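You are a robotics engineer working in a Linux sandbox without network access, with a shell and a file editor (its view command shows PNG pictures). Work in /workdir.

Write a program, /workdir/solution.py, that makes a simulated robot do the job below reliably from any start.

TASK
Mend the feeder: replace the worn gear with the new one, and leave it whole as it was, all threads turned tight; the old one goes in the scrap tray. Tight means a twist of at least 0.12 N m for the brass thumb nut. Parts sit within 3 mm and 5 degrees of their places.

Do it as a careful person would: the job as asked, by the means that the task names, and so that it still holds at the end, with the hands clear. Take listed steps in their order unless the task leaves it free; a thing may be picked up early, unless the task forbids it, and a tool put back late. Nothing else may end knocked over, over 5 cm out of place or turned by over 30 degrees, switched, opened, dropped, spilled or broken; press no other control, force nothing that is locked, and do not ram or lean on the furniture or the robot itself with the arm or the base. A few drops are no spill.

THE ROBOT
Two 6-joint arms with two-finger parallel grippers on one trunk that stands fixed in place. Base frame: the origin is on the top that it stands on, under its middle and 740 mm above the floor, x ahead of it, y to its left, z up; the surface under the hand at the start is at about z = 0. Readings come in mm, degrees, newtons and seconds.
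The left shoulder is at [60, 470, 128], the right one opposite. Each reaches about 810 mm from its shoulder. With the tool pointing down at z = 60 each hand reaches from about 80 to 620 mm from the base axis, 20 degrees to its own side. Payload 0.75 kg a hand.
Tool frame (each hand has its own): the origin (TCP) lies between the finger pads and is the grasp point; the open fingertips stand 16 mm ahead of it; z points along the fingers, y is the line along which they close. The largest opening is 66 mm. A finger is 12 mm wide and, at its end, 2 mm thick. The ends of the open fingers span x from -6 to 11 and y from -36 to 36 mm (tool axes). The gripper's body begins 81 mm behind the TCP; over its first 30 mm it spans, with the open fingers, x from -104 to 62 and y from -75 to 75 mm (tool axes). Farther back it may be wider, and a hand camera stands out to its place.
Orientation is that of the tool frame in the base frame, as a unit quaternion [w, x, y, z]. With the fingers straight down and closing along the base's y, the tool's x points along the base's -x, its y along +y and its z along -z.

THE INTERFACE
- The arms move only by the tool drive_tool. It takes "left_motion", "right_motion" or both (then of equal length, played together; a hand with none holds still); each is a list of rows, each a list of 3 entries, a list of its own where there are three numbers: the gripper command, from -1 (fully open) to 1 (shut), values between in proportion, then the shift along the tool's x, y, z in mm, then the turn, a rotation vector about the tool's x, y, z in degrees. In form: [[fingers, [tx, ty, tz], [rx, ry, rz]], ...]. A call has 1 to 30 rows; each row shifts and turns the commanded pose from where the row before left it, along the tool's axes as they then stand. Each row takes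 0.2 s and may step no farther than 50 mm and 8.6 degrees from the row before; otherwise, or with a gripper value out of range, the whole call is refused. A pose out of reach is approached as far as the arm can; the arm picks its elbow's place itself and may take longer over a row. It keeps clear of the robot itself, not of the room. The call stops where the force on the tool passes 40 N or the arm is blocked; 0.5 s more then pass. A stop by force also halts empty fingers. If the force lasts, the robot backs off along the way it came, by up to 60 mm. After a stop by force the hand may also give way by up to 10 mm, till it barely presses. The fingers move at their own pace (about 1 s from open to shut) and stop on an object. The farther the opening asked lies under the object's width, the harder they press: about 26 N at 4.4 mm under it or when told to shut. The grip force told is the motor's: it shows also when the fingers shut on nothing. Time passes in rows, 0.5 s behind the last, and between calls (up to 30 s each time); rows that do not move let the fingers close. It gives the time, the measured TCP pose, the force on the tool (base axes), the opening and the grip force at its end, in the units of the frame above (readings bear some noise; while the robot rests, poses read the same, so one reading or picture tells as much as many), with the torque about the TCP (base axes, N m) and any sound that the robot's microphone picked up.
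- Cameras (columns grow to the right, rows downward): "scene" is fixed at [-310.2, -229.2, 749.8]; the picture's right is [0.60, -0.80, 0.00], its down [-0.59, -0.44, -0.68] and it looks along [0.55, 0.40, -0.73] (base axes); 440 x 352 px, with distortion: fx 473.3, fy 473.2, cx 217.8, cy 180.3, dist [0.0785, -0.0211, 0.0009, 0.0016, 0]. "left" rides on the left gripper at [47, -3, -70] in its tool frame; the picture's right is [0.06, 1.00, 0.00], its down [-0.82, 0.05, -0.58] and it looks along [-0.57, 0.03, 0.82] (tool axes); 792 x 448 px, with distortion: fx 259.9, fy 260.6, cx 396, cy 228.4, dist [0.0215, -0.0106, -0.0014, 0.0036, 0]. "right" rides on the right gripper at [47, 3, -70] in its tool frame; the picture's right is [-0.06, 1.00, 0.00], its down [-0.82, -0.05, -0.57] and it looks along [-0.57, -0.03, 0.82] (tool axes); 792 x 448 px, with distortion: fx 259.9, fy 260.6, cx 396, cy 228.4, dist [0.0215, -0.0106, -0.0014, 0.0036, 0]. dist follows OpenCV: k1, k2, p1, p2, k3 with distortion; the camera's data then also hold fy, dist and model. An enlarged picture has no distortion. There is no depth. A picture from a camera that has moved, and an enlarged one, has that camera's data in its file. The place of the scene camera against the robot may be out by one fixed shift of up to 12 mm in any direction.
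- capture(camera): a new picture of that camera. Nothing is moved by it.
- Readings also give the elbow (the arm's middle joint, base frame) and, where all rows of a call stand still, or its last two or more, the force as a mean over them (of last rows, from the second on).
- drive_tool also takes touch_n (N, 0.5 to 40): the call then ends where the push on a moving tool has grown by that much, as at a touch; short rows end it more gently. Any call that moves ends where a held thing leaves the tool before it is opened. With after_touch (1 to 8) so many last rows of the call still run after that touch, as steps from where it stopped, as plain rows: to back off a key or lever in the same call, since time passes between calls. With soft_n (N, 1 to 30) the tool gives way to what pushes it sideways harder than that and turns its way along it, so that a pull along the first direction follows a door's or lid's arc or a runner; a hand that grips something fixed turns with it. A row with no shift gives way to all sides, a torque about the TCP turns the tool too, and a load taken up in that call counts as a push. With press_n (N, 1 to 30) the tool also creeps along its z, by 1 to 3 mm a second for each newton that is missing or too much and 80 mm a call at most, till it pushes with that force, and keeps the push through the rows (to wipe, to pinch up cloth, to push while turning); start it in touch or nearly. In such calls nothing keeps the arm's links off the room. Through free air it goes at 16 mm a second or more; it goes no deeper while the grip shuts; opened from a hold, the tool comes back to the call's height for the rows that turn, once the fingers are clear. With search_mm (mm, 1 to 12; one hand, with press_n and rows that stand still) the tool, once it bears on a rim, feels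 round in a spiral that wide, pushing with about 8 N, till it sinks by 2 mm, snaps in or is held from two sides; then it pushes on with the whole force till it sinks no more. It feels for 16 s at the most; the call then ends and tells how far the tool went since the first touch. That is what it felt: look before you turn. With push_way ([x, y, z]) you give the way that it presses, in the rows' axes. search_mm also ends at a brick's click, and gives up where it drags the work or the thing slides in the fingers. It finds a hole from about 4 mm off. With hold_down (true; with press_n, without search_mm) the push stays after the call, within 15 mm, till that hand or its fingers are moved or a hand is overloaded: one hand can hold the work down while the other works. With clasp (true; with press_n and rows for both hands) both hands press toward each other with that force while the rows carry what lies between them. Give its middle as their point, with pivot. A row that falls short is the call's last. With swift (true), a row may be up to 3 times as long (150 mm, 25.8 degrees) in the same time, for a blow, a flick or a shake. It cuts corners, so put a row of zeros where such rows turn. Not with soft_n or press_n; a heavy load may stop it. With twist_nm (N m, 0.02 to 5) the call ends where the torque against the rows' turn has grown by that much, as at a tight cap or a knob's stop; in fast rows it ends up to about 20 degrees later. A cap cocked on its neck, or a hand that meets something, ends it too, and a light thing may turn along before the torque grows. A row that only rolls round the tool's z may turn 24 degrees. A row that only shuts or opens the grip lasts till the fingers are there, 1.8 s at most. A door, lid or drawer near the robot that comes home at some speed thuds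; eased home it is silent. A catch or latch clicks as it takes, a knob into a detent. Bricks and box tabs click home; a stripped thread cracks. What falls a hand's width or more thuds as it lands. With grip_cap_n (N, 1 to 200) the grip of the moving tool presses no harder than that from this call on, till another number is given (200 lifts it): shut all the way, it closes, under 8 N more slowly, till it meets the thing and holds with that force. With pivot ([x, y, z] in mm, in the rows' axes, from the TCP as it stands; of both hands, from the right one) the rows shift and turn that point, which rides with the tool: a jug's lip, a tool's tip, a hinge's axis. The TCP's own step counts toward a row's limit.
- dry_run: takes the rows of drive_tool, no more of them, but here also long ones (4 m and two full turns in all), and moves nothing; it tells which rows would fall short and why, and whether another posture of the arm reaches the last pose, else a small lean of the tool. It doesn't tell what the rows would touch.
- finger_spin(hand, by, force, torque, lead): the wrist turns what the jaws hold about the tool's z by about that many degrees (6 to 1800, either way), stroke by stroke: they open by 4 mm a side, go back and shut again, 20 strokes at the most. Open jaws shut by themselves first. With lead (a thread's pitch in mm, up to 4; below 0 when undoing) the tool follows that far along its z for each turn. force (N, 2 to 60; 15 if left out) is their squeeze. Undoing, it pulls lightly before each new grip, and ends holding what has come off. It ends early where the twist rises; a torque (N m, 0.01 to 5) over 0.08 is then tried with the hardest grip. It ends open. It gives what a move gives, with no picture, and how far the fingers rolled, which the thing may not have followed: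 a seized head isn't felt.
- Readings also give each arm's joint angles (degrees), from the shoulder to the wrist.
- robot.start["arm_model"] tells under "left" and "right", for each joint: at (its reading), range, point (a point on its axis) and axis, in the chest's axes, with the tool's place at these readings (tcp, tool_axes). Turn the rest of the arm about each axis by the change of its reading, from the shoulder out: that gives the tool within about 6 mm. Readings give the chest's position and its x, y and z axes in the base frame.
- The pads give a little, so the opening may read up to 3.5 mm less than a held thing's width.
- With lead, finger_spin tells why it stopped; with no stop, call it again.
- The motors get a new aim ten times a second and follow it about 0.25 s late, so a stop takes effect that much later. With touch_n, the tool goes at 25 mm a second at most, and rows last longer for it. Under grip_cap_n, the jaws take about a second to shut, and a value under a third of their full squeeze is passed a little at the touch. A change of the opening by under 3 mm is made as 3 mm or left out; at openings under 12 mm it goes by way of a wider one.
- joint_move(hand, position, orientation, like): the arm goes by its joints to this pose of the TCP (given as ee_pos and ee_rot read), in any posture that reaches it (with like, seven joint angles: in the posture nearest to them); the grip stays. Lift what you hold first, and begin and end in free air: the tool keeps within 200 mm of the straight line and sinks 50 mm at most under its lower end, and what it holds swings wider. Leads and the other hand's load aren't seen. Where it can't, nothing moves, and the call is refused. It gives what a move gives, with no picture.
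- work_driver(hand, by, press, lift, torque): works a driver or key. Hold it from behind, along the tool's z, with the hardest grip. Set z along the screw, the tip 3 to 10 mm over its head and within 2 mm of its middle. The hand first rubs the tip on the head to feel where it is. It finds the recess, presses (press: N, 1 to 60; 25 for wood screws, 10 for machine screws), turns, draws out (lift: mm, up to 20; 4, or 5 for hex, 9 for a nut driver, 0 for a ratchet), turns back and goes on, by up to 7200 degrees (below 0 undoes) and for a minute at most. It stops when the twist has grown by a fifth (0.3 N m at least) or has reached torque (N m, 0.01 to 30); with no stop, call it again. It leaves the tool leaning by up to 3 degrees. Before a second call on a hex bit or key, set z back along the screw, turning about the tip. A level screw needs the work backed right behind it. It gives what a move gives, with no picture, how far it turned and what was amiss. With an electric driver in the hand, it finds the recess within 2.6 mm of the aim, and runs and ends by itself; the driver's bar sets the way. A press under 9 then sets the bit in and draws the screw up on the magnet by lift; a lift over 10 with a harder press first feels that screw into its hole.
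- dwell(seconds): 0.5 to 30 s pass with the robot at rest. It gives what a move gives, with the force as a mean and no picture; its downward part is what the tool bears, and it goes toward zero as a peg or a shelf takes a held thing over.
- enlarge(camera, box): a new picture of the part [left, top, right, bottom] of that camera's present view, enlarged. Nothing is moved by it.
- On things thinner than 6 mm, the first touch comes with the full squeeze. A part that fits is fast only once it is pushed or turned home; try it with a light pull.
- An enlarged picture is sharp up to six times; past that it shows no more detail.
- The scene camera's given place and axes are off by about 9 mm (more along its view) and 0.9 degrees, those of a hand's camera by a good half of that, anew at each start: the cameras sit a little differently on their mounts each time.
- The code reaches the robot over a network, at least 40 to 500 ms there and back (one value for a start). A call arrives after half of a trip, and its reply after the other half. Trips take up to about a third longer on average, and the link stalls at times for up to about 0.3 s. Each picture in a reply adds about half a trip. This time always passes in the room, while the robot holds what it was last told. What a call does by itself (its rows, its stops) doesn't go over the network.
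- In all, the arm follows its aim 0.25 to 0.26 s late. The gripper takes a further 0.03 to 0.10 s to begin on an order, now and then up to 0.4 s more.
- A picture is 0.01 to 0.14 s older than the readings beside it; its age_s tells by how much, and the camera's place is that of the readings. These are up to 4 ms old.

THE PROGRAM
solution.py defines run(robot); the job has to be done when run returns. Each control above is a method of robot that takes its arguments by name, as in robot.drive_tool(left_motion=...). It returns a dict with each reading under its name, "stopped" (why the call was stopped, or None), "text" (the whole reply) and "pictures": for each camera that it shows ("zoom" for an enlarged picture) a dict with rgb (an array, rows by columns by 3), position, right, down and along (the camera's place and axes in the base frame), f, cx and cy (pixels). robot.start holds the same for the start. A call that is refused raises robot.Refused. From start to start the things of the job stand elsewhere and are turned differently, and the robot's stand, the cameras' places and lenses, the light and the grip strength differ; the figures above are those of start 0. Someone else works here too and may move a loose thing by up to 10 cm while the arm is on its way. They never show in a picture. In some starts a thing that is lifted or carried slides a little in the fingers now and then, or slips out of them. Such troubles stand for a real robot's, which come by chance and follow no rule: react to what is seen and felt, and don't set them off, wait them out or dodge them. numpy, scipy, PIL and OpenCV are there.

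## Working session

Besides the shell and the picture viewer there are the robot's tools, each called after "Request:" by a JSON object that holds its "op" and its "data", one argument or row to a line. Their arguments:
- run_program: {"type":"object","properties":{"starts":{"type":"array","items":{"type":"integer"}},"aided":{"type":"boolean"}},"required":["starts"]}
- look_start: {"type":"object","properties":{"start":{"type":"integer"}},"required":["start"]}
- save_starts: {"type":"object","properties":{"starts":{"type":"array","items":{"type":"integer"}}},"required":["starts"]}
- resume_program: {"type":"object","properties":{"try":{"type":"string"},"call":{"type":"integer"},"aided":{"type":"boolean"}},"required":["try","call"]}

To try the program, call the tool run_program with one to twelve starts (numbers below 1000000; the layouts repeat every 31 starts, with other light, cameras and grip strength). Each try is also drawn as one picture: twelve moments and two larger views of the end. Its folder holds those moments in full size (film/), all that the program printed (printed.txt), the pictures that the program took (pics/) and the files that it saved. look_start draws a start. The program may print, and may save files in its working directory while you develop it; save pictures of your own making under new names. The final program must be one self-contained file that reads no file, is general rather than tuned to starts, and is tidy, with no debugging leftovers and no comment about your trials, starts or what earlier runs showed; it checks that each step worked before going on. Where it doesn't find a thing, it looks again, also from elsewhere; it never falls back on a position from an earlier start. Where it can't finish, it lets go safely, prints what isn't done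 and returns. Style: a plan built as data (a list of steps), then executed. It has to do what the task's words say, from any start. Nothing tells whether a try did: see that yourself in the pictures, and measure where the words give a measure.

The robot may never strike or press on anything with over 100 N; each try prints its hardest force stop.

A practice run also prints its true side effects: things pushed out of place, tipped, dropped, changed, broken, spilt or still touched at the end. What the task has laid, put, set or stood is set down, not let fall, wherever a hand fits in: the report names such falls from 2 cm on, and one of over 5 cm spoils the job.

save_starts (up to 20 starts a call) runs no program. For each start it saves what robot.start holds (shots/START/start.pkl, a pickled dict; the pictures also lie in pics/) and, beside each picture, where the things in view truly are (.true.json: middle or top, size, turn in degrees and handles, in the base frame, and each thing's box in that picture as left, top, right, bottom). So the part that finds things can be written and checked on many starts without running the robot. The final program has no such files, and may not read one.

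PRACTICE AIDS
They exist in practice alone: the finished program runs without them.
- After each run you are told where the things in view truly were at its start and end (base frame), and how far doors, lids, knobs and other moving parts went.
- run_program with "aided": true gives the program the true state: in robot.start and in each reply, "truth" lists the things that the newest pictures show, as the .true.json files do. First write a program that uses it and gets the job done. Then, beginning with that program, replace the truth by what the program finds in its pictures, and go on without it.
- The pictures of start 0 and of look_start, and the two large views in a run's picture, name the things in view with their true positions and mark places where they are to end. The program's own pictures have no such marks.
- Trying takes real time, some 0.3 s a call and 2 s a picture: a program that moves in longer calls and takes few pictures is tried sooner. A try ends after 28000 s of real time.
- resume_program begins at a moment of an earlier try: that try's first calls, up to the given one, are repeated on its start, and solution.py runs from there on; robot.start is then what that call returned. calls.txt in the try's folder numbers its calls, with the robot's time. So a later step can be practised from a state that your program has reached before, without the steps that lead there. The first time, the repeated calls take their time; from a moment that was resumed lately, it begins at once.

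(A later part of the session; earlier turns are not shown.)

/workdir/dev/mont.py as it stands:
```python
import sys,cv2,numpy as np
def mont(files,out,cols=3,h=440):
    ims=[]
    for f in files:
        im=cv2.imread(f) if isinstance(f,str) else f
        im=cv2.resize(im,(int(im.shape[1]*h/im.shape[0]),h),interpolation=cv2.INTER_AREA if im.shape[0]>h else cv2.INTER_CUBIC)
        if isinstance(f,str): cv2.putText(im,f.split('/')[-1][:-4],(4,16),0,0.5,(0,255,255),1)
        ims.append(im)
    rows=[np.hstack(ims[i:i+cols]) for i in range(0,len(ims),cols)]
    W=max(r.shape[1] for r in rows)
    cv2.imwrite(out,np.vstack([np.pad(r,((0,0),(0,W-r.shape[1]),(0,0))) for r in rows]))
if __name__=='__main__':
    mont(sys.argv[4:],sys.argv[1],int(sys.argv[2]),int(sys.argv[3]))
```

Request:
{"op": "run_program", "data": {
  "starts": [4],
  "aided": true
}}

```text
start 4: the program ran to its end; ended at 62 s after 60 calls; force stops 0; side effects: none; picture: runs/006_start4/film.png
truly, at the start (base frame, mm): filament feeder middle [181.0, 58.0, 46.0], turned -91.0 degrees; new gear middle [153.0, 305.0, 7.0], turned 96.0 degrees; idler lever middle [171.0, 43.0, 68.0], turned -91.0 degrees; feeder cover middle [181.0, 58.0, 89.0], turned -91.0 degrees; brass thumb nut middle [181.0, 93.0, 93.0], turned -91.0 degrees; brass thumb nut middle [180.0, 23.0, 93.0], turned -91.0 degrees; worn gear middle [181.0, 58.0, 65.0], turned -91.0 degrees; scrap tray top [120.0, -111.0, 4.0], turned -72.0 degrees; feeder leaflet middle [370.0, 30.0, 133.0], turned -88.0 degrees; scrap tray middle [120.0, -111.0, 11.0], turned -72.0 degrees; spares board middle [53.0, 221.0, 8.0], turned -98.0 degrees
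truly, at the end (base frame, mm): filament feeder middle [181.0, 58.0, 46.0], turned -91.0 degrees; new gear middle [153.0, 305.0, 7.0], turned 96.0 degrees; idler lever middle [171.0, 43.0, 68.0], turned -91.0 degrees; feeder cover middle [181.0, 58.0, 89.0], turned -91.0 degrees; brass thumb nut middle [181.0, 93.0, 93.0], turned -91.0 degrees; brass thumb nut middle [180.0, 23.0, 93.0], turned -91.0 degrees; worn gear middle [181.0, 58.0, 65.0], turned -91.0 degrees; scrap tray top [120.0, -111.0, 4.0], turned -72.0 degrees; feeder leaflet middle [370.0, 30.0, 133.0], turned -88.0 degrees; scrap tray middle [120.0, -111.0, 11.0], turned -72.0 degrees; spares board middle [53.0, 221.0, 8.0], turned -98.0 degrees
] err [ 0.7  2.3 -2.2] [ 0.46 -0.34  0.11] F [-2.4, 8.9, -2.6] t 44.4 None [] 0.61
cmd [181.  58. 135.] err [ 0.6  2.2 -2.5] [ 0.46 -0.34  0.11] F [-2.4, 8.1, -3.1] t 45.4 None [] 0.79
cmd [181.  58. 136.] err [ 0.6  2.2 -3.3] [ 0.57 -0.34  0.11] F [-2.1, 6.0, -2.6] t 46.3 None [] 0.51
cmd [181.  58. 137.] err [ 0.3  2.3 -3.7] [ 0.69 -0.34  0.11] F [-2.2, 5.7, -3.8] t 47.3 None [] 0.56
cmd [181.  58. 138.] err [ 0.7  1.8 -3.4] [ 0.46 -0.34  0.11] F [-2.0, 7.3, -2.6] t 48.4 None [] 0.58
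cmd [181.  58. 137.] err [ 0.7  1.7 -2.2] [ 0.46 -0.34  0.11] F [-1.4, 6.8, -3.5] t 49.4 None [] 0.58
cmd [181.  58. 136.] err [ 0.7  1.5 -1.1] [ 0.46 -0.34  0.11] F [-0.9, 4.4, -1.1] t 50.4 None [] 0.82
cmd [181.  58. 135.] err [0.7 1.  0. ] [ 0.34 -0.46  0.11] F [-0.3, 0.9, 0.7] t 51.3 None [] 0.56
cmd [181.  58. 134.] err [0.9 0.5 0.6] [ 0.23 -0.57  0.11] F [0.9, -1.1, 2.0] t 52.3 None [] 0.52
cmd [181.  58. 133.] err [1.  0.1 1.5] [ 0.11 -0.57  0.11] F [-0.1, -0.1, 1.6] t 53.3 None [] 0.76
cmd [181.  58. 132.] err [ 1.2 -0.2  2.5] [ 0.   -0.57  0.11] F [0.2, -0.2, 3.2] t 54.3 None [] 0.53
cmd [181.  58. 131.] err [ 1.2 -0.3  3.3] [ 0.   -0.57  0.11] F [0.3, 0.0, 2.0] t 55.3 None [] 0.51
cmd [181.  58. 130.] err [ 1.3 -0.7  3.6] [-0.11 -0.57  0.11] F [0.9, -2.0, 3.4] t 56.3 None [] 0.91
left hand would fall short: row 9, 10, 11, 12 (row 9: joint 6 at its end (1 is at the shoulder); short by 1.0 mm and 21.0 degrees; another posture of the arm reaches the last pose)
left hand would fall short: row 4, 5, 6, 7, 8, 9, 10 (row 4: joint 6 at its end (1 is at the shoulder); short by 1.0 mm and 18.0 degrees; another posture of the arm reaches the last pose)
clock: 62.2
left_ee_pos: [181.4, 57.7, 131.0]
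left_ee_rot: [0.002, 0.001, 1.0, 0.001]
left_force: [-1.4, 4.2, -0.5]
left_mean force: [-1.51, 3.49, -0.09]
left_wrist_torque: [-0.13, -0.11, -0.03]
left_grip_width: 0.0
left_grip_force: 19.3
left_joint angles: [73.7, 15.6, 0.0, 87.9, -0.2, 76.5, 73.6]
left_elbow: [99.1, 337.1, 401.0]
right_ee_pos: [286.4, -43.7, 274.8]
right_ee_rot: [-0.004, -0.001, 1.0, -0.008]
right_force: [2.2, 1.3, 2.3]
right_mean force: [-0.05, -0.3, -0.06]
right_wrist_torque: [-0.06, 0.01, -0.01]
right_grip_width: 66.0
right_grip_force: 0.1
right_joint angles: [62.0, 33.6, 0.0, 30.8, 0.0, 116.6, 61.9]
right_elbow: [161.1, -280.0, 344.9]
chest position: [-0.1, 0.1, 127.9]
chest axes: [[1.0, 0.0, 0.0], [0.0, 1.0, 0.0], [0.0, 0.0, 1.0]]
fingers rolled: 0.0
strokes: 0
stopped: the jaws are shut, and hold nothing
```

```bash
cd /workdir; head -90 runs/006_start4/printed.txt | cut -c1-900; python3 dev/mont.py tmp/m.png 2 448 runs/006_start4/pics/0[0-9][1-9]*.png; ls runs/006_start4/pics
```

```text
cmd [181.  58. 260.] err [-1.2  0.3  0.4] [ 0.23 -0.46 -0.11] F [-3.3, 10.8, -7.2] t 2.1 None [] 2.2
clock: 2.1
left_ee_pos: [179.8, 58.3, 260.4]
left_ee_rot: [0.004, 0.001, 1.0, 0.002]
left_force: [-3.3, 10.8, -7.2]
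left_wrist_torque: [-0.22, 0.01, -0.03]
left_grip_width: 66.0
left_grip_force: 0.0
left_joint angles: [73.9, 14.9, 0.0, 64.1, -0.4, 101.1, 73.7]
left_elbow: [96.9, 341.1, 403.0]
right_ee_pos: [285.3, -43.5, 275.0]
right_ee_rot: [-0.004, -0.002, 1.0, -0.008]
right_force: [-5.2, -9.6, -6.1]
right_wrist_torque: [0.17, -0.09, 0.02]
right_grip_width: 66.0
right_grip_force: 0.1
right_joint angles: [62.1, 33.4, 0.0, 31.1, 0.0, 116.5, 61.9]
right_elbow: [160.1, -279.8, 345.9]
left joints allow a turn about the tool's z of: [240.0, -100.0]
chest position: [-0.1, 0.1, 127.9]
chest axes: [[1.0, 0.0, 0.0], [0.0, 1.0, 0.0], [0.0, 0.0, 1.0]]
{'stopped': None, 'clock': 2.1, 'left_ee_pos': [179.8, 58.3, 260.4], 'left_ee_rot': [0.004, 0.001, 1.0, 0.002], 'left_force': [-3.3, 10.8, -7.2], 'left_wrist_torque': [-0.22, 0.01, -0.03], 'left_grip_width': 66.0, 'left_grip_force': 0.0, 'left_joint angles': [73.9, 14.9, 0.0, 64.1, -0.4, 101.1, 73.7], 'left_elbow': [96.9, 341.1, 403.0], 'right_ee_pos': [285.3, -43.5, 275.0], 'right_ee_rot': [-0.004, -0.002, 1.0, -0.008], 'right_force': [-5.2, -9.6, -6.1], 'right_wrist_torque': [0.17, -0.09, 0.02], 'right_grip_width': 66.0, 'right_grip_force': 0.1, 'right_joint angles': [62.1, 33.4, 0.0, 31.1, 0.0, 116.5, 61.9], 'right_elbow': [160.1, -279.8, 345.9], "left joints allow a turn about the tool's z of": [240.0, -100.0], 'chest position': [-0.1, 0.1, 127.9], 'chest axes': [[1.0, 0.0, 0.0], [0.0, 1.0, 0.0], [0.0, 0.0, 1.0]], 'truth': [{'name': 'filament feeder', 'centre': [181.0, 58.0, 46.0], '
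cmd [181.  58. 260.] err [-0.9 -0.1  0.8] [ 0.23 -0.46 -0.11] F [-3.4, 10.5, -6.8] t 3.6 None [] 0.75
cmd [181.  58. 260.] err [-0.6  0.   1. ] [ 0.23 -0.46 -0.11] F [-2.1, 9.8, -5.8] t 5.2 None [] 0.84
taken ['stopped', 'text', 'taken', 'truth', 'pictures'] 1.0297870635986328
cmd [181.  58. 180.] err [ 0.8 -1.5 -3.5] [ 0.8  -0.34  0.34] F [3.2, -9.9, 3.6] t 6.9 None [] 0.82
cmd [181.  58. 130.] err [ 0.8 -1.   4.7] [-0.23 -0.57  0.23] F [0.7, -0.6, 3.5] t 8.4 None [] 0.71
3.02 times; it has an f, cx and cy of its own 0.8341073989868164
cmd [182.  58. 130.] err [-0.3 -0.7  3. ] [-0.23 -0.57  0.11] F [0.8, -2.3, 3.5] t 10.2 None [] 0.6
cmd [183.  58. 130.] err [-1.2 -0.6  2.8] [-0.11 -0.57  0.11] F [0.5, 1.6, 2.9] t 11.1 None [] 0.71
cmd [184.  58. 130.] err [-0.5 -0.1  2.2] [-0.11 -0.57  0.11] F [-0.8, 3.3, 2.4] t 12.2 None [] 0.56
cmd [185.  58. 130.] err [-0.9  0.   1.9] [ 0.   -0.57  0.11] F [-2.5, 5.1, 0.6] t 13.1 None [] 0.5
cmd [186.  58. 130.] err [-1.   0.4  1.9] [ 0.   -0.57  0.11] F [-2.0, 4.0, 1.3] t 14.1 None [] 0.57
cmd [187.  58. 130.] err [-0.7  0.6  0.6] [ 0.23 -0.46  0.11] F [-2.7, 6.8, -0.9] t 15.1 None [] 0.51
cmd [188.  58. 130.] err [-0.5  0.9  0.4] [ 0.23 -0.46  0.11] F [-2.3, 7.0, -0.8] t 16.1 None [] 0.49
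cmd [189.  58. 130.] err [-1.4  0.8 -0.1] [ 0.23 -0.46  0.11] F [-3.2, 8.1, -1.5] t 17.1 None [] 0.96
cmd [188.  58. 130.] err [-0.3  0.7 -0.1] [ 0.23 -0.46  0.11] F [-2.7, 7.4, -0.6] t 18.1 None [] 0.53
cmd [187.  58. 130.] err [ 0.8  0.6 -0.1] [ 0.23 -0.46  0.11] F [-2.2, 6.2, 0.1] t 19.1 None [] 0.57
cmd [186.  58. 130.] err [ 1.8  0.6 -0.1] [ 0.23 -0.46  0.11] F [-0.2, 1.3, 0.4] t 20.1 None [] 0.53
cmd [185.  58. 130.] err [ 2.4  0.7 -0.2] [ 0.23 -0.46  0.11] F [0.5, 0.0, 2.3] t 21.0 None [] 0.5
cmd [184.  58. 130.] err [ 1.8  0.1 -0.3] [ 0.23 -0.46  0.11] F [1.9, -4.4, 2.7] t 21.9 None [] 0.51
cmd [183.  58. 130.] err [ 2.2  0.3 -0.7] [ 0.34 -0.46  0.11] F [1.4, -6.0, 2.5] t 22.9 None [] 0.77
cmd [182.  58. 130.] err [ 2.7  0.1 -0.6] [ 0.34 -0.46  0.11] F [2.8, -6.3, 2.0] t 23.9 None [] 0.67
cmd [181.  58. 130.] err [ 2.2  0.  -1. ] [ 0.34 -0.46  0.11] F [2.7, -6.2, 3.0] t 24.8 None [] 0.54
cmd [181.  59. 130.] err [ 1.8 -0.4 -1.4] [ 0.46 -0.46  0.11] F [2.3, -7.4, 2.7] t 25.8 None [] 0.53
cmd [181.  60. 130.] err [ 1.5 -0.7 -2.1] [ 0.57 -0.46  0.11] F [3.6, -7.5, 1.3] t 26.8 None [] 0.54
cmd [181.  61. 130.] err [ 1.5 -0.6 -4.2] [ 0.69 -0.46  0.11] F [3.4, -8.0, 1.1] t 27.7 None [] 0.49
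cmd [181.  62. 130.] err [ 1.1 -1.2 -5.2] [ 0.92 -0.23  0.11] F [3.4, -10.0, 1.1] t 28.7 None [] 0.81
cmd [181.  63. 130.] err [ 0.8 -1.1 -6.5] [ 1.03 -0.23  0.11] F [2.8, -11.4, 0.7] t 29.6 None [] 0.52
cmd [181.  64. 130.] err [ 0.8 -1.9 -6.5] [ 1.03 -0.23  0.11] F [2.1, -11.7, 0.7] t 30.6 None [] 0.5
cmd [181.  65. 130.] err [ 0.5 -1.6 -6.4] [ 1.03 -0.23  0.11] F [3.0, -12.6, 1.0] t 31.5 None [] 0.47
cmd [181.  66. 130.] err [ 0.  -1.  -7.1] [ 1.03 -0.23  0.11] F [3.3, -11.9, 0.0] t 32.5 None [] 0.53
cmd [181.  65. 130.] err [ 0.   0.1 -7.1] [ 1.03 -0.23  0.11] F [3.3, -7.7, -1.6] t 33.5 None [] 0.55
cmd [181.  64. 130.] err [ 0.   1.1 -6.9] [ 1.03 -0.34  0.11] F [0.6, -1.7, -2.1] t 34.5 None [] 0.79
cmd [181.  63. 130.] err [ 0.   2.  -6.6] [ 1.03 -0.34  0.11] F [-1.5, 2.6, -4.9] t 35.5 None [] 0.58
cmd [181.  62. 130.] err [-0.1  2.6 -6.4] [ 1.03 -0.34  0.11] F [-1.2, 4.0, -3.7] t 36.6 None [] 0.56
cmd [181.  61. 130.] err [ 0.3  2.3 -4.6] [ 0.69 -0.34  0.11] F [-1.6, 5.7, -3.5] t 37.6 None [] 0.55
cmd [181.  60. 130.] err [ 0.6  2.3 -3.4] [ 0.57 -0.34  0.11] F [-2.2, 6.9, -3.5] t 38.6 None [] 0.48
cmd [181.  59. 130.] err [ 0.6  2.4 -2. ] [ 0.34 -0.46  0.11] F [-2.0, 8.0, -3.1] t 39.5 None [] 0.74
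cmd [181.  58. 130.] err [ 0.7  2.3 -0.4] [ 0.23 -0.46  0.11] F [-2.9, 10.3, -2.3] t 40.5 None [] 0.52
cmd [181.  58. 131.] err [ 0.6  2.5 -1.3] [ 0.23 -0.46  0.11] F [-2.6, 8.8, -2.0] t 41.5 None [] 0.47
cmd [181.  58. 132.] err [ 0.5  2.7 -1.9] [ 0.34 -0.34  0.11] F [-2.0, 9.0, -2.3] t 42.5 None [] 0.52
cmd [181.  58. 133.] err [ 0.7  2.1 -1.4] [ 0.34 -0.46  0.11] F [-2.9, 9.3, -2.2] t 43.5 None [] 0.52
cmd [181.  58. 134.] err [ 0.7  2.3 -2.2] [ 0.46 -0.34  0.11] F [-2.4, 8.9, -2.6] t 44.4 None [] 0.61
cmd [181.  58. 135.] err [ 0.6  2.2 -2.5] [ 0.46 -0.34  0.11] F [-2.4, 8.1, -3.1] t 45.4 None [] 0.79
cmd [181.  58. 136.] err [ 0.6  2.2 -3.3] [ 0.57 -0.34  0.11] F [-2.1, 6.0, -2.6] t 46.3 None [] 0.51
cmd [181.  58. 137.] err [ 0.3  2.3 -3.7] [ 0.69 -0.34  0.11] F [-2.2, 5.7, -3.8] t 47.3 None [] 0.56
cmd [181.  58. 138.] err [ 0.7  1.8 -3.4] [ 0.46 -0.34  0.11] F [-2.0, 7.3, -2.6] t 48.4 None [] 0.58
cmd [181.  58. 137.] err [ 0.7  1.7 -2.2] [ 0.46 -0.34  0.11] F [-1.4, 6.8, -3.5] t 49.4 None [] 0.58
cmd [181.  58. 136.] err [ 0.7  1.5 -1.1] [ 0.46 -0.34  0.11] F [-0.9, 4.4, -1.1] t 50.4 None [] 0.82
cmd [181.  58. 135.] err [0.7 1.  0. ] [ 0.34 -0.46  0.11] F [-0.3, 0.9, 0.7] t 51.3 None [] 0.56
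cmd [181.  58. 134.] err [0.9 0.5 0.6] [ 0.23 -0.57  0.11] F [0.9, -1.1, 2.0] t 52.3 None [] 0.52
cmd [181.  58. 133.] err [1.  0.1 1.5] [ 0.11 -0.57  0.11] F [-0.1, -0.1, 1.6] t 53.3 None [] 0.76
cmd [181.  58. 132.] err [ 1.2 -0.2  2.5] [ 0.   -0.57  0.11] F [0.2, -0.2, 3.2] t 54.3 None [] 0.53
cmd [181.  58. 131.] err [ 1.2 -0.3  3.3] [ 0.   -0.57  0.11] F [0.3, 0.0, 2.0] t 55.3 None [] 0.51
cmd [181.  58. 130.] err [ 1.3 -0.7  3.6] [-0.11 -0.57  0.11] F [0.9, -2.0, 3.4] t 56.3 None [] 0.91
left hand would fall short: row 9, 10, 11, 12 (row 9: joint 6 at its end (1 is at the shoulder); short by 1.0 mm and 21.0 degrees; another posture of the arm reaches the last pose)
left hand would fall short: row 4, 5, 6, 7, 8, 9, 10 (row 4: joint 6 at its end (1 is at the shoulder); short by 1.0 mm and 18.0 degrees; another posture of the arm reaches the last pose)
clock: 62.2
left_ee_pos: [181.4, 57.7, 131.0]
left_ee_rot: [0.002, 0.001, 1.0, 0.001]
left_force: [-1.4, 4.2, -0.5]
left_mean force: [-1.51, 3.49, -0.09]
left_wrist_torque: [-0.13, -0.11, -0.03]
left_grip_width: 0.0
left_grip_force: 19.3
left_joint angles: [73.7, 15.6, 0.0, 87.9, -0.2, 76.5, 73.6]
left_elbow: [99.1, 337.1, 401.0]
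right_ee_pos: [286.4, -43.7, 274.8]
right_ee_rot: [-0.004, -0.001, 1.0, -0.008]
000_left.json
000_left.png
000_right.json
000_right.png
000_scene.json
000_scene.png
005_left.json
005_left.png
007_left.json
007_left.png
009_left.json
009_left.png
010_zoom.json
010_zoom.png
```

View /workdir/tmp/m.png

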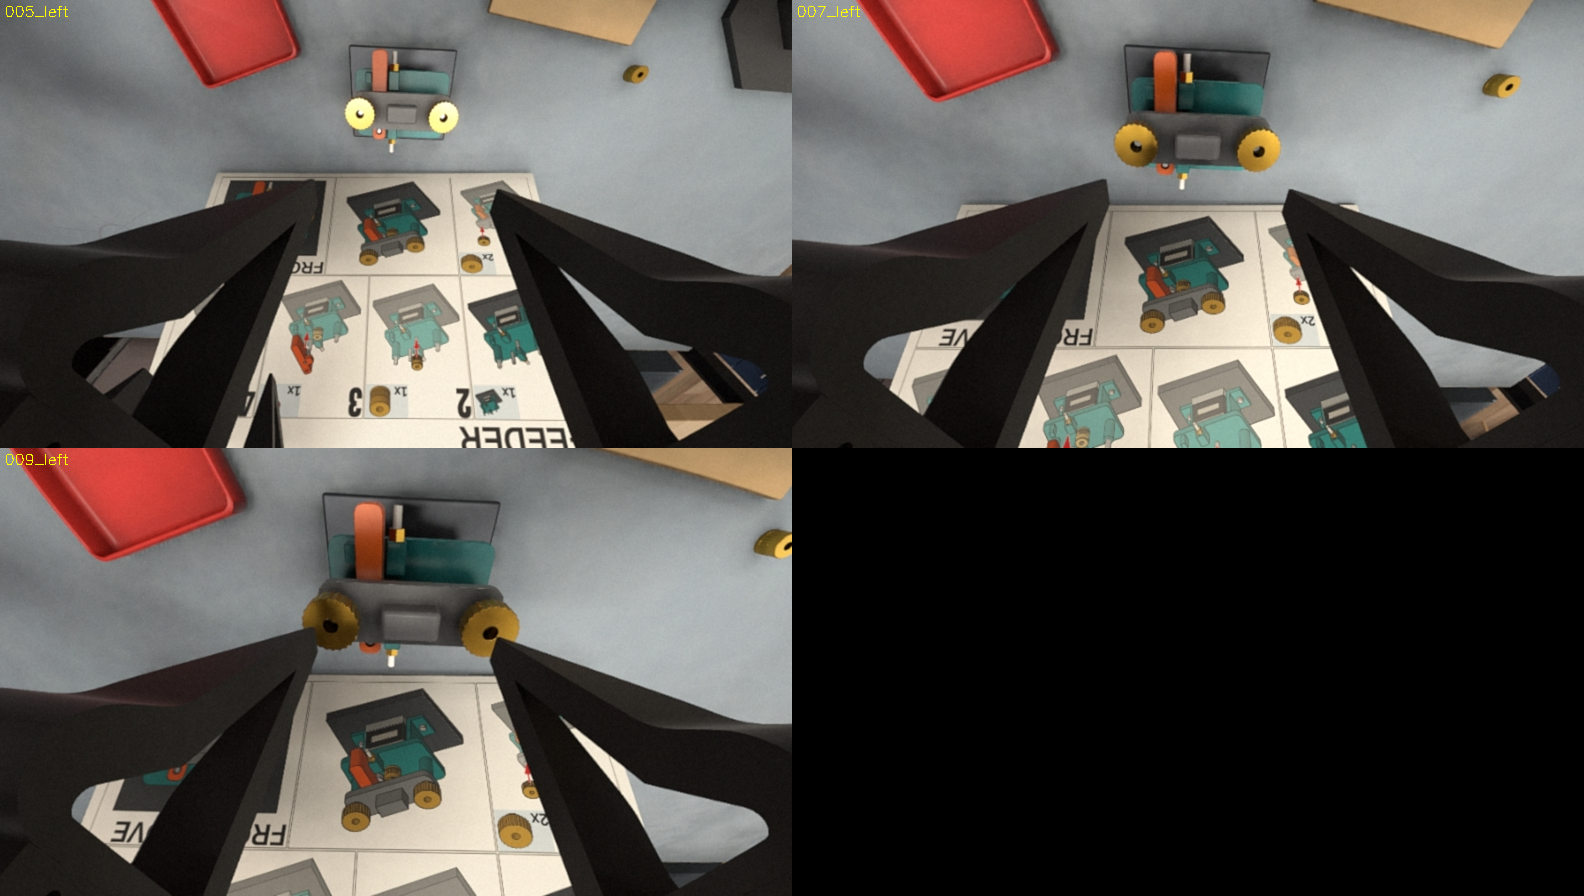

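```bash
cd /workdir; cat > dev/xl.py <<'E'
import numpy as np, time, pickle
from scipy.spatial.transform import Rotation as Rot
np.set_printoptions(precision=2,suppress=True,linewidth=200)
def T_(R,p):
    T=np.eye(4);T[:3,:3]=R;T[:3,3]=p;return T
def pose(r,h):
    q=r[h+'_ee_rot'];return T_(Rot.from_quat([q[1],q[2],q[3],q[0]]).as_matrix(),r[h+'_ee_pos'])
DOWN=np.diag([-1.,1,-1])
def rot(ax,a):return Rot.from_euler(ax,a,degrees=True).as_matrix()
IDX=[0,1,3,4,5,6]
class Kin:
    def __init__(s,start,h):
        m=start['arm_model'][h]
        s.at=np.array(m['at'])[IDX];s.pt=np.array(m['point'])[IDX];s.ax=np.array(m['axis'])[IDX]
        s.ax/=np.linalg.norm(s.ax,axis=1)[:,None]
        s.T0=T_(Rot.from_matrix(np.array(m['tool_axes']).T).as_matrix(),m['tcp'])
        s.C=T_(np.eye(3),[0,0,128.])
    def fk(s,q,jac=False):
        T=s.C.copy();A=[];P=[]
        for i in range(6):
            A.append(T[:3,:3]@s.ax[i]);P.append(T[:3,:3]@s.pt[i]+T[:3,3])
            R=Rot.from_rotvec(s.ax[i]*np.radians(q[i]-s.at[i])).as_matrix()
            T=T@T_(R,s.pt[i]-R@s.pt[i])
        T=T@s.T0
        if not jac:return T
        A=np.array(A);P=np.array(P)
        return T,np.vstack([np.cross(A,T[:3,3]-P).T*np.pi/180,A.T])
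    def ik(s,T,q):
        q=np.array(q,float)
        for _ in range(30):
            Tq,J=s.fk(q,True)
            e=np.r_[T[:3,3]-Tq[:3,3],Rot.from_matrix(T[:3,:3]@Tq[:3,:3].T).as_rotvec(degrees=True)]
            d=np.linalg.solve(J,e);q+=d*min(1,20/np.abs(d).max())
            if np.abs(d).max()<1e-5:break
        return q
class X:
    def __init__(s,robot,h,log):
        s.r=robot;s.h=h;s.k=Kin(robot.start,h);s.cmd=pose(robot.start,h);s.last=robot.start;s.g=-1;s.log=log
    def q(s):return np.array(s.last[s.h+'_joint angles'])[IDX]
    def play(s,Ts,**k):
        for i in range(0,len(Ts),30):
            rows=[]
            for T in Ts[i:i+30]:
                D=np.linalg.inv(s.cmd)@T;s.cmd=T
                rows.append([s.g,D[:3,3].tolist(),Rot.from_matrix(D[:3,:3]).as_rotvec(degrees=True).tolist()])
            s.last=s.r.drive_tool(**{s.h+'_motion':rows},**k)
            s.log.append(dict(kind='move',h=s.h,cmd=s.cmd.copy(),r={k:v for k,v in s.last.items() if k!='text'}))
            if s.last['stopped']:print('STOP',s.last['stopped'])
        return s.last
    def line(s,T1,step=30,T0=None):
        T0=s.cmd if T0 is None else T0
        rv=Rot.from_matrix(T0[:3,:3].T@T1[:3,:3]).as_rotvec(degrees=True);d=T1[:3,3]-T0[:3,3]
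        n=int(max(1,np.ceil(np.linalg.norm(d)/step),np.ceil(np.linalg.norm(rv)/8)))
        return [T_(T0[:3,:3]@Rot.from_rotvec(rv*i/n,degrees=True).as_matrix(),T0[:3,3]+d*i/n) for i in range(1,n+1)]
    def go(s,T1,step=30,hold=0,**k):return s.play(s.line(T1,step)+[T1]*hold,**k)
    def snap(s,box=None,tag=''):
        r=s.r.capture(camera=s.h) if box is None else s.r.enlarge(camera=s.h,box=box)
        p=dict(r['pictures'][s.h if box is None else 'zoom'])
        s.log.append(dict(kind='pic',h=s.h,tag=tag,pic=p,cmd=s.cmd.copy(),truth=r.get('truth'),r={k:v for k,v in s.last.items() if k!='text'}))
        return p
E
cat > solution.py <<'E'
import sys;sys.path.insert(0,'/workdir/dev')
from xl import *
def run(robot):
    log=[dict(kind='start',r={k:v for k,v in robot.start.items() if k!='pictures'})]
    a=X(robot,'left',log);b=X(robot,'right',log)
    b.go(T_(DOWN,[250,-300,300]))
    a.go(T_(DOWN,[181,58,280]))
    a.go(T_(DOWN,[181,58,135]))
    q0=a.k.ik(a.cmd,a.q());print(q0,a.q())
    for j in range(6):
        A=1.6 if j<3 else 3
        for v in [0.25,0.5,0.75,1,0.75,0.5,0.25,0,-.25,-.5,-.75,-1,-.75,-.5,-.25,0]:
            q=q0.copy();q[j]+=A*v
            r=a.play([a.k.fk(q)]*2)
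            p=a.snap([198,10,594,234],f'j{j} {A*v}')
    for yaw in (0,45,90,-45,-90,-135,-180):
        for tilt,z in((0,130),(-20,150),(20,140)):
            R=rot('z',yaw)@DOWN@rot('y',tilt)
            a.go(T_(R,[181,58,z]),hold=2)
            a.snap(None,f'v {yaw} {tilt}')
            v={0:10,-20:60,20:0}[tilt]
            a.snap([198,v,594,v+224],f'v {yaw} {tilt}')
        a.go(T_(rot('z',yaw)@DOWN,[181,58,150]))
        if yaw==90:a.go(T_(DOWN,[181,58,150]))
    a.go(T_(rot('z',-90)@DOWN,[181,200,150]))
    for g in(-1,-.5,0,.3,.6,1):
        a.g=g;r=a.play([a.cmd]*6);print(g,r['left_grip_width'],r['left_grip_force'])
        a.snap(None,f'g {g}');a.snap([264,150,528,300],f'g {g}')
    pickle.dump(log,open('log.pkl','wb'))
E
```

```text
(no output)
```

Request:
{"op": "run_program", "data": {
  "starts": [4]
}}

```text
start 4: the program ran to its end; ended at 252 s after 285 calls; force stops 0; side effects: none; picture: runs/007_start4/film.png
truly, at the start (base frame, mm): filament feeder middle [181.0, 58.0, 46.0], turned -91.0 degrees; new gear middle [153.0, 305.0, 7.0], turned 96.0 degrees; idler lever middle [171.0, 43.0, 68.0], turned -91.0 degrees; feeder cover middle [181.0, 58.0, 89.0], turned -91.0 degrees; brass thumb nut middle [181.0, 93.0, 93.0], turned -91.0 degrees; brass thumb nut middle [180.0, 23.0, 93.0], turned -91.0 degrees; worn gear middle [181.0, 58.0, 65.0], turned -91.0 degrees; scrap tray top [120.0, -111.0, 4.0], turned -72.0 degrees; feeder leaflet middle [370.0, 30.0, 133.0], turned -88.0 degrees; scrap tray middle [120.0, -111.0, 11.0], turned -72.0 degrees; spares board middle [53.0, 221.0, 8.0], turned -98.0 degrees
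truly, at the end (base frame, mm): filament feeder middle [181.0, 58.0, 46.0], turned -91.0 degrees; new gear middle [153.0, 305.0, 7.0], turned 96.0 degrees; idler lever middle [171.0, 43.0, 68.0], turned -91.0 degrees; feeder cover middle [181.0, 58.0, 89.0], turned -91.0 degrees; brass thumb nut middle [181.0, 93.0, 93.0], turned -91.0 degrees; brass thumb nut middle [180.0, 23.0, 93.0], turned -91.0 degrees; worn gear middle [181.0, 58.0, 65.0], turned -91.0 degrees; scrap tray top [120.0, -111.0, 4.0], turned -72.0 degrees; spares board middle [53.0, 221.0, 8.0], turned -98.0 degrees; feeder leaflet middle [370.0, 30.0, 133.0], turned -88.0 degrees; scrap tray middle [120.0, -111.0, 11.0], turned -72.0 degrees
[73.63 15.37 87.49  0.05 77.15 73.57] [73.7 15.2 86.7 -0.3 77.9 73.7]
-1 66.0 0.0
-0.5 49.9 0.1
0 32.9 0.1
0.3 22.9 0.0
0.6 13.0 0.0
1 0.0 26.1
```

```bash
cd /workdir; ls runs/007_start4; du -sh runs/007_start4; df -h . | tail -1; cat > dev/an1.py <<'E'
import sys;sys.path.insert(0,'/workdir/dev')
from xl import *
log=pickle.load(open('runs/007_start4/log.pkl','rb'))
st=log[0]['r'];k=Kin(st,'left')
def camT(p):return T_(Rot.from_matrix(np.array([p['right'],p['down'],p['along']]).T).as_matrix(),p['position'])
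P=[e for e in log if e['kind']=='pic']
Ms=[np.linalg.inv(pose(e['r'],'left'))@camT(e['pic']) for e in P]
M=T_(Rot.from_matrix([m[:3,:3] for m in Ms]).mean().as_matrix(),np.mean([m[:3,3] for m in Ms],0));print(M.round(4).tolist())
for e in P:
    if e['tag'][0]!='j':continue
    qr=np.array(e['r']['left_joint angles'])[IDX]
    qc=k.ik(e['cmd'],qr);qm=k.ik(camT(e['pic'])@np.linalg.inv(M),qr)
    j=int(e['tag'][1])
    print(e['tag'][:8].ljust(8),'q-qc',qm-qc,' read-q',(qr-qm).round(1) if e['tag'].endswith(' 0') else '')
import cv2
from mont import mont
mont([e['pic']['rgb'][:,:,::-1] for e in P if e['tag'][0]=='v'][1::2][:12],'tmp/m.png',3,400)
E
python3 dev/an1.py
```

```text
calls.txt
film
film.png
log.pkl
pics
printed.txt
solution.py
226M	runs/007_start4
/dev/vda        252G  1.8G   80G   3% /
[[0.0593, -0.8169, -0.5738, 46.4846], [0.9982, 0.0483, 0.0344, -3.0025], [-0.0003, -0.5748, 0.8183, -69.6831], [0.0, 0.0, 0.0, 1.0]]
j0 0.4   q-qc [-0.13 -0.04 -0.77 -0.36  0.55  0.09]  read-q 
j0 0.8   q-qc [-0.1  -0.05 -0.6  -0.39  0.39  0.31]  read-q 
j0 1.200 q-qc [-0.01 -0.02 -0.61 -0.42  0.42  0.37]  read-q 
j0 1.6   q-qc [-0.    0.   -0.59 -0.48  0.44  0.33]  read-q 
j0 1.200 q-qc [ 0.24  0.   -0.55 -0.47  0.4   0.18]  read-q 
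j0 0.8   q-qc [-0.02  0.02 -0.5  -0.31  0.3   0.04]  read-q 
j0 0.4   q-qc [ 0.29  0.08 -0.53 -0.36  0.33  0.22]  read-q 
j0 0.0   q-qc [ 0.28  0.1  -0.54 -0.41  0.36  0.2 ]  read-q 
j0 -0.4  q-qc [-0.03  0.12 -0.51 -0.25  0.34 -0.01]  read-q 
j0 -0.8  q-qc [ 0.23  0.1  -0.26 -0.44  0.03  0.26]  read-q 
j0 -1.20 q-qc [ 0.09  0.14 -0.27 -0.27  0.04  0.22]  read-q 
j0 -1.6  q-qc [ 0.14  0.1  -0.22 -0.3   0.39  0.11]  read-q 
j0 -1.20 q-qc [-0.25  0.11 -0.22 -0.28  0.27  0.11]  read-q 
j0 -0.8  q-qc [ 0.    0.12 -0.19 -0.47  0.23  0.36]  read-q 
j0 -0.4  q-qc [-0.19  0.2  -0.24 -0.44  0.12  0.25]  read-q 
j0 0.0   q-qc [-0.21  0.15 -0.04 -0.43  0.04  0.23]  read-q 
j1 0.4   q-qc [-0.13 -0.29  0.02 -0.33 -0.02  0.15]  read-q 
j1 0.8   q-qc [-0.14 -0.2   0.08 -0.35  0.01  0.15]  read-q 
j1 1.200 q-qc [-0.15 -0.59  0.19 -0.35 -0.15  0.14]  read-q 
j1 1.6   q-qc [-0.12 -0.47  0.2  -0.36 -0.06  0.16]  read-q 
j1 1.200 q-qc [-0.14 -0.02  0.15 -0.35  0.21  0.16]  read-q 
j1 0.8   q-qc [-0.13  0.37  0.11 -0.35  0.2   0.19]  read-q 
j1 0.4   q-qc [-0.11  0.77  0.07 -0.35  0.34  0.24]  read-q 
j1 0.0   q-qc [-0.03  1.13  0.08 -0.34  0.28  0.04]  read-q 
j1 -0.4  q-qc [-0.02  1.19 -0.02 -0.33  0.26  0.01]  read-q 
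j1 -0.8  q-qc [-0.05  1.05 -0.08 -0.34  0.24 -0.02]  read-q 
j1 -1.20 q-qc [-0.02  1.11  0.06 -0.34  0.18  0.02]  read-q 
j1 -1.6  q-qc [-0.03  1.39  0.   -0.34  0.24  0.01]  read-q 
j1 -1.20 q-qc [-0.02  0.94 -0.01 -0.33  0.09  0.01]  read-q 
j1 -0.8  q-qc [-0.02  0.51  0.01 -0.33  0.05  0.02]  read-q 
j1 -0.4  q-qc [-0.02  0.09  0.06 -0.33 -0.03  0.02]  read-q 
j1 0.0   q-qc [-0.01 -0.3   0.08 -0.37 -0.01  0.03]  read-q 
j2 0.4   q-qc [-0.03 -0.29  0.22 -0.42 -0.15  0.08]  read-q 
j2 0.8   q-qc [-0.02 -0.3  -0.06 -0.46 -0.12  0.09]  read-q 
j2 1.200 q-qc [-0.01 -0.23 -0.18 -0.45  0.06  0.1 ]  read-q 
j2 1.6   q-qc [-0.01 -0.22 -0.19 -0.47  0.    0.1 ]  read-q 
j2 1.200 q-qc [-0.02 -0.18  0.18 -0.28  0.12  0.07]  read-q 
j2 0.8   q-qc [-0.03 -0.17  0.53 -0.28  0.19  0.02]  read-q 
j2 0.4   q-qc [-0.03 -0.15  0.47 -0.29  0.17  0.04]  read-q 
j2 0.0   q-qc [-0.03 -0.14  0.53 -0.27  0.15  0.01]  read-q 
j2 -0.4  q-qc [ 0.   -0.12  0.41 -0.29  0.25  0.07]  read-q 
j2 -0.8  q-qc [-0.02 -0.11  0.37 -0.3   0.2   0.03]  read-q 
j2 -1.20 q-qc [-0.02 -0.09  0.57 -0.27  0.15  0.02]  read-q 
j2 -1.6  q-qc [-0.03 -0.09  0.42 -0.28  0.17  0.01]  read-q 
j2 -1.20 q-qc [-0.02 -0.06  0.06 -0.33  0.02  0.02]  read-q 
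j2 -0.8  q-qc [ 0.01 -0.03 -0.25 -0.38  0.07  0.07]  read-q 
j2 -0.4  q-qc [-0.   -0.02 -0.27 -0.38  0.13  0.03]  read-q 
j2 0.0   q-qc [-0.   -0.05  0.01 -0.4  -0.04  0.04]  read-q 
j3 0.75  q-qc [ 0.   -0.01 -0.01 -0.52 -0.   -0.05]  read-q 
j3 1.5   q-qc [-0.   -0.05  0.05 -0.6   0.01  0.14]  read-q 
j3 2.25  q-qc [-0.02 -0.06  0.08 -0.73  0.    0.08]  read-q 
j3 3     q-qc [-0.    0.03  0.   -0.88  0.02  0.01]  read-q 
j3 2.25  q-qc [ 0.    0.    0.05 -0.42  0.02  0.03]  read-q 
j3 1.5   q-qc [-0.    0.02  0.07 -0.36  0.01  0.11]  read-q 
j3 0.75  q-qc [-0.03  0.    0.07 -0.4   0.05  0.23]  read-q 
j3 0     q-qc [ 0.   -0.01  0.12 -0.09  0.14 -0.16]  read-q [-0.  -0.1  0.1  0.  -0.1 -0. ]
j3 -0.75 q-qc [ 0.    0.02  0.09 -0.26  0.1  -0.03]  read-q 
j3 -1.5  q-qc [ 0.02  0.03  0.09 -0.24  0.29  0.06]  read-q 
j3 -2.25 q-qc [-0.    0.02  0.14 -0.38  0.15  0.21]  read-q 
j3 -3    q-qc [ 0.05  0.01  0.1  -0.48  0.16  0.22]  read-q 
j3 -2.25 q-qc [ 0.05  0.    0.14 -0.56  0.23  0.18]  read-q 
j3 -1.5  q-qc [ 0.02  0.03  0.12 -0.8  -0.02  0.13]  read-q 
j3 -0.75 q-qc [ 0.03  0.02  0.09 -0.47  0.13  0.02]  read-q 
j3 0     q-qc [ 0.05  0.02  0.17 -0.56 -0.03  0.21]  read-q [ 0.  -0.1  0.   0.   0.1  0. ]
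j4 0.75  q-qc [ 0.01  0.05  0.09 -0.41  0.28  0.13]  read-q 
j4 1.5   q-qc [ 0.    0.06  0.11 -0.43 -0.18  0.13]  read-q 
j4 2.25  q-qc [-0.    0.08  0.06 -0.45  0.03  0.14]  read-q 
j4 3     q-qc [ 0.02  0.04  0.17 -0.48 -0.44  0.16]  read-q 
j4 2.25  q-qc [ 0.02  0.04  0.16 -0.48  0.32  0.16]  read-q 
j4 1.5   q-qc [ 0.04  0.03  0.19 -0.38 -0.16  0.19]  read-q 
j4 0.75  q-qc [ 0.03  0.04  0.18 -0.38  0.28  0.19]  read-q 
j4 0     q-qc [ 0.05  0.08  0.17 -0.47  0.1   0.26]  read-q [ 0.  -0.1  0.1 -0.1 -0.  -0. ]
j4 -0.75 q-qc [ 0.02  0.07  0.15 -0.47  0.32  0.25]  read-q 
j4 -1.5  q-qc [ 0.04  0.1   0.16 -0.37 -0.08  0.26]  read-q 
j4 -2.25 q-qc [ 0.    0.07  0.17 -0.37  0.34  0.23]  read-q 
j4 -3    q-qc [ 0.02  0.09  0.19 -0.53  0.09  0.32]  read-q 
j4 -2.25 q-qc [ 0.01  0.09  0.18 -0.32 -0.45  0.28]  read-q 
j4 -1.5  q-qc [ 0.03  0.08  0.27 -0.36 -0.29  0.29]  read-q 
j4 -0.75 q-qc [ 0.03  0.07  0.27 -0.43 -0.37  0.32]  read-q 
j4 0     q-qc [ 0.01  0.08  0.27 -0.45 -0.05  0.29]  read-q [ 0.1 -0.1  0.1  0.  -0.   0. ]
j5 0.75  q-qc [-0.    0.09  0.24 -0.44 -0.02 -0.28]  read-q 
j5 1.5   q-qc [ 0.02  0.08  0.31 -0.41 -0.09 -0.34]  read-q 
j5 2.25  q-qc [ 0.01  0.05  0.3  -0.43 -0.02 -0.12]  read-q 
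j5 3     q-qc [-0.    0.09  0.25 -0.42 -0.   -0.11]  read-q 
j5 2.25  q-qc [ 0.03  0.06  0.31 -0.4  -0.04  0.27]  read-q 
j5 1.5   q-qc [ 0.    0.07  0.31 -0.39 -0.06  0.11]  read-q 
j5 0.75  q-qc [-0.    0.13  0.23 -0.37 -0.03  0.29]  read-q 
j5 0     q-qc [-0.04  0.11  0.23 -0.34  0.02 -0.01]  read-q [ 0.  -0.1  0.2 -0.  -0.1  0. ]
j5 -0.75 q-qc [-0.01  0.07  0.22 -0.35  0.04  0.39]  read-q 
j5 -1.5  q-qc [-0.03  0.1   0.23 -0.34  0.01  0.1 ]  read-q 
j5 -2.25 q-qc [-0.01  0.09  0.23 -0.36  0.01  0.39]  read-q 
j5 -3    q-qc [-0.03  0.09  0.26 -0.32  0.    0.09]  read-q 
j5 -2.25 q-qc [-0.05  0.1   0.28 -0.31 -0.03 -0.51]  read-q 
j5 -1.5  q-qc [-0.05  0.09  0.31 -0.32 -0.02 -0.37]  read-q 
j5 -0.75 q-qc [-0.07  0.12  0.29 -0.3  -0.01 -0.48]  read-q 
j5 0     q-qc [-0.07  0.12  0.28 -0.31 -0.02 -0.42]  read-q [ 0.  -0.1  0.1 -0.  -0.   0.1]
```

View /workdir/tmp/m.png

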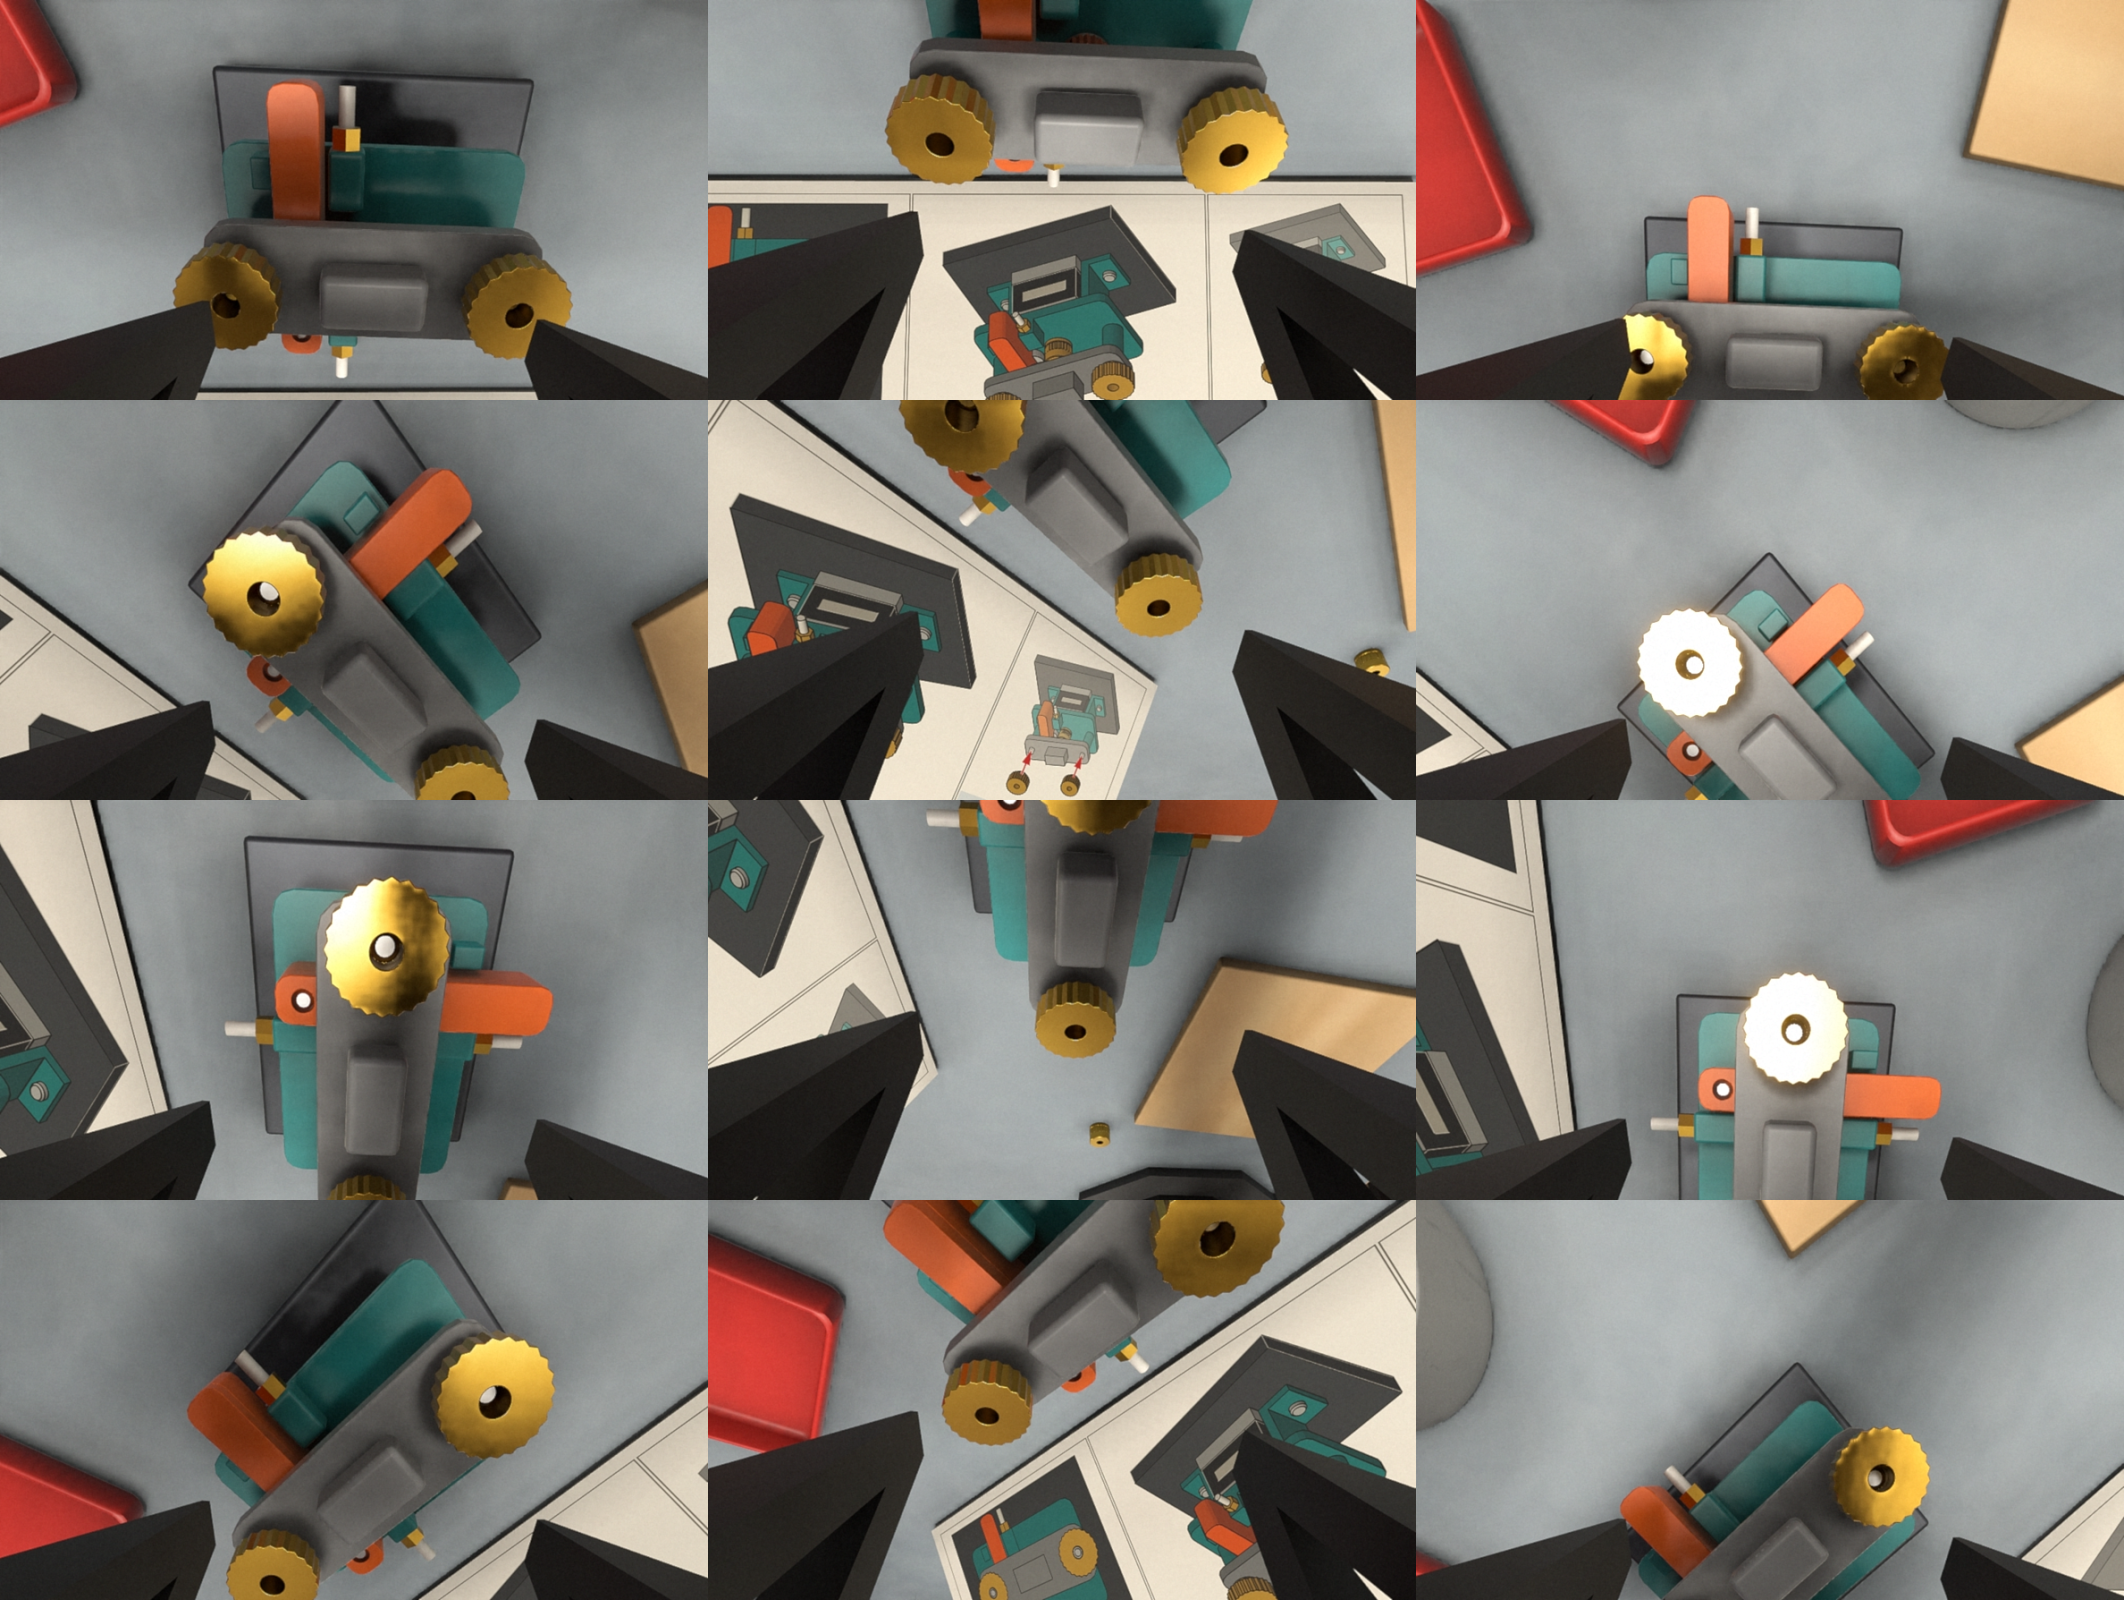

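```bash
cd /workdir; cat > dev/an2.py <<'E'
import sys;sys.path.insert(0,'/workdir/dev')
from xl import *
log=pickle.load(open('runs/007_start4/log.pkl','rb'))
P=[e for e in log if e['kind']=='pic']
import cv2
from mont import mont
G=[e for e in P if e['tag'][0]=='g']
def gam(im):return (255*(im/255.)**0.5).astype(np.uint8)[:,:,::-1].copy()
mont([gam(G[i]['pic']['rgb']) for i in (0,1,4,5,8,9)],'tmp/m.png',2,448)
print({k:v for k,v in G[1]['pic'].items() if k!='rgb'})
E
python3 dev/an2.py
```

```text
{'position': array([179.9, 245.6, 217.9]), 'right': array([1.  , 0.05, 0.  ]), 'down': array([ 0.04, -0.82,  0.57]), 'along': array([ 0.03, -0.57, -0.82]), 'f': 777.5, 'cx': 398.0, 'cy': 233.2, 'age_s': 0.045}
```

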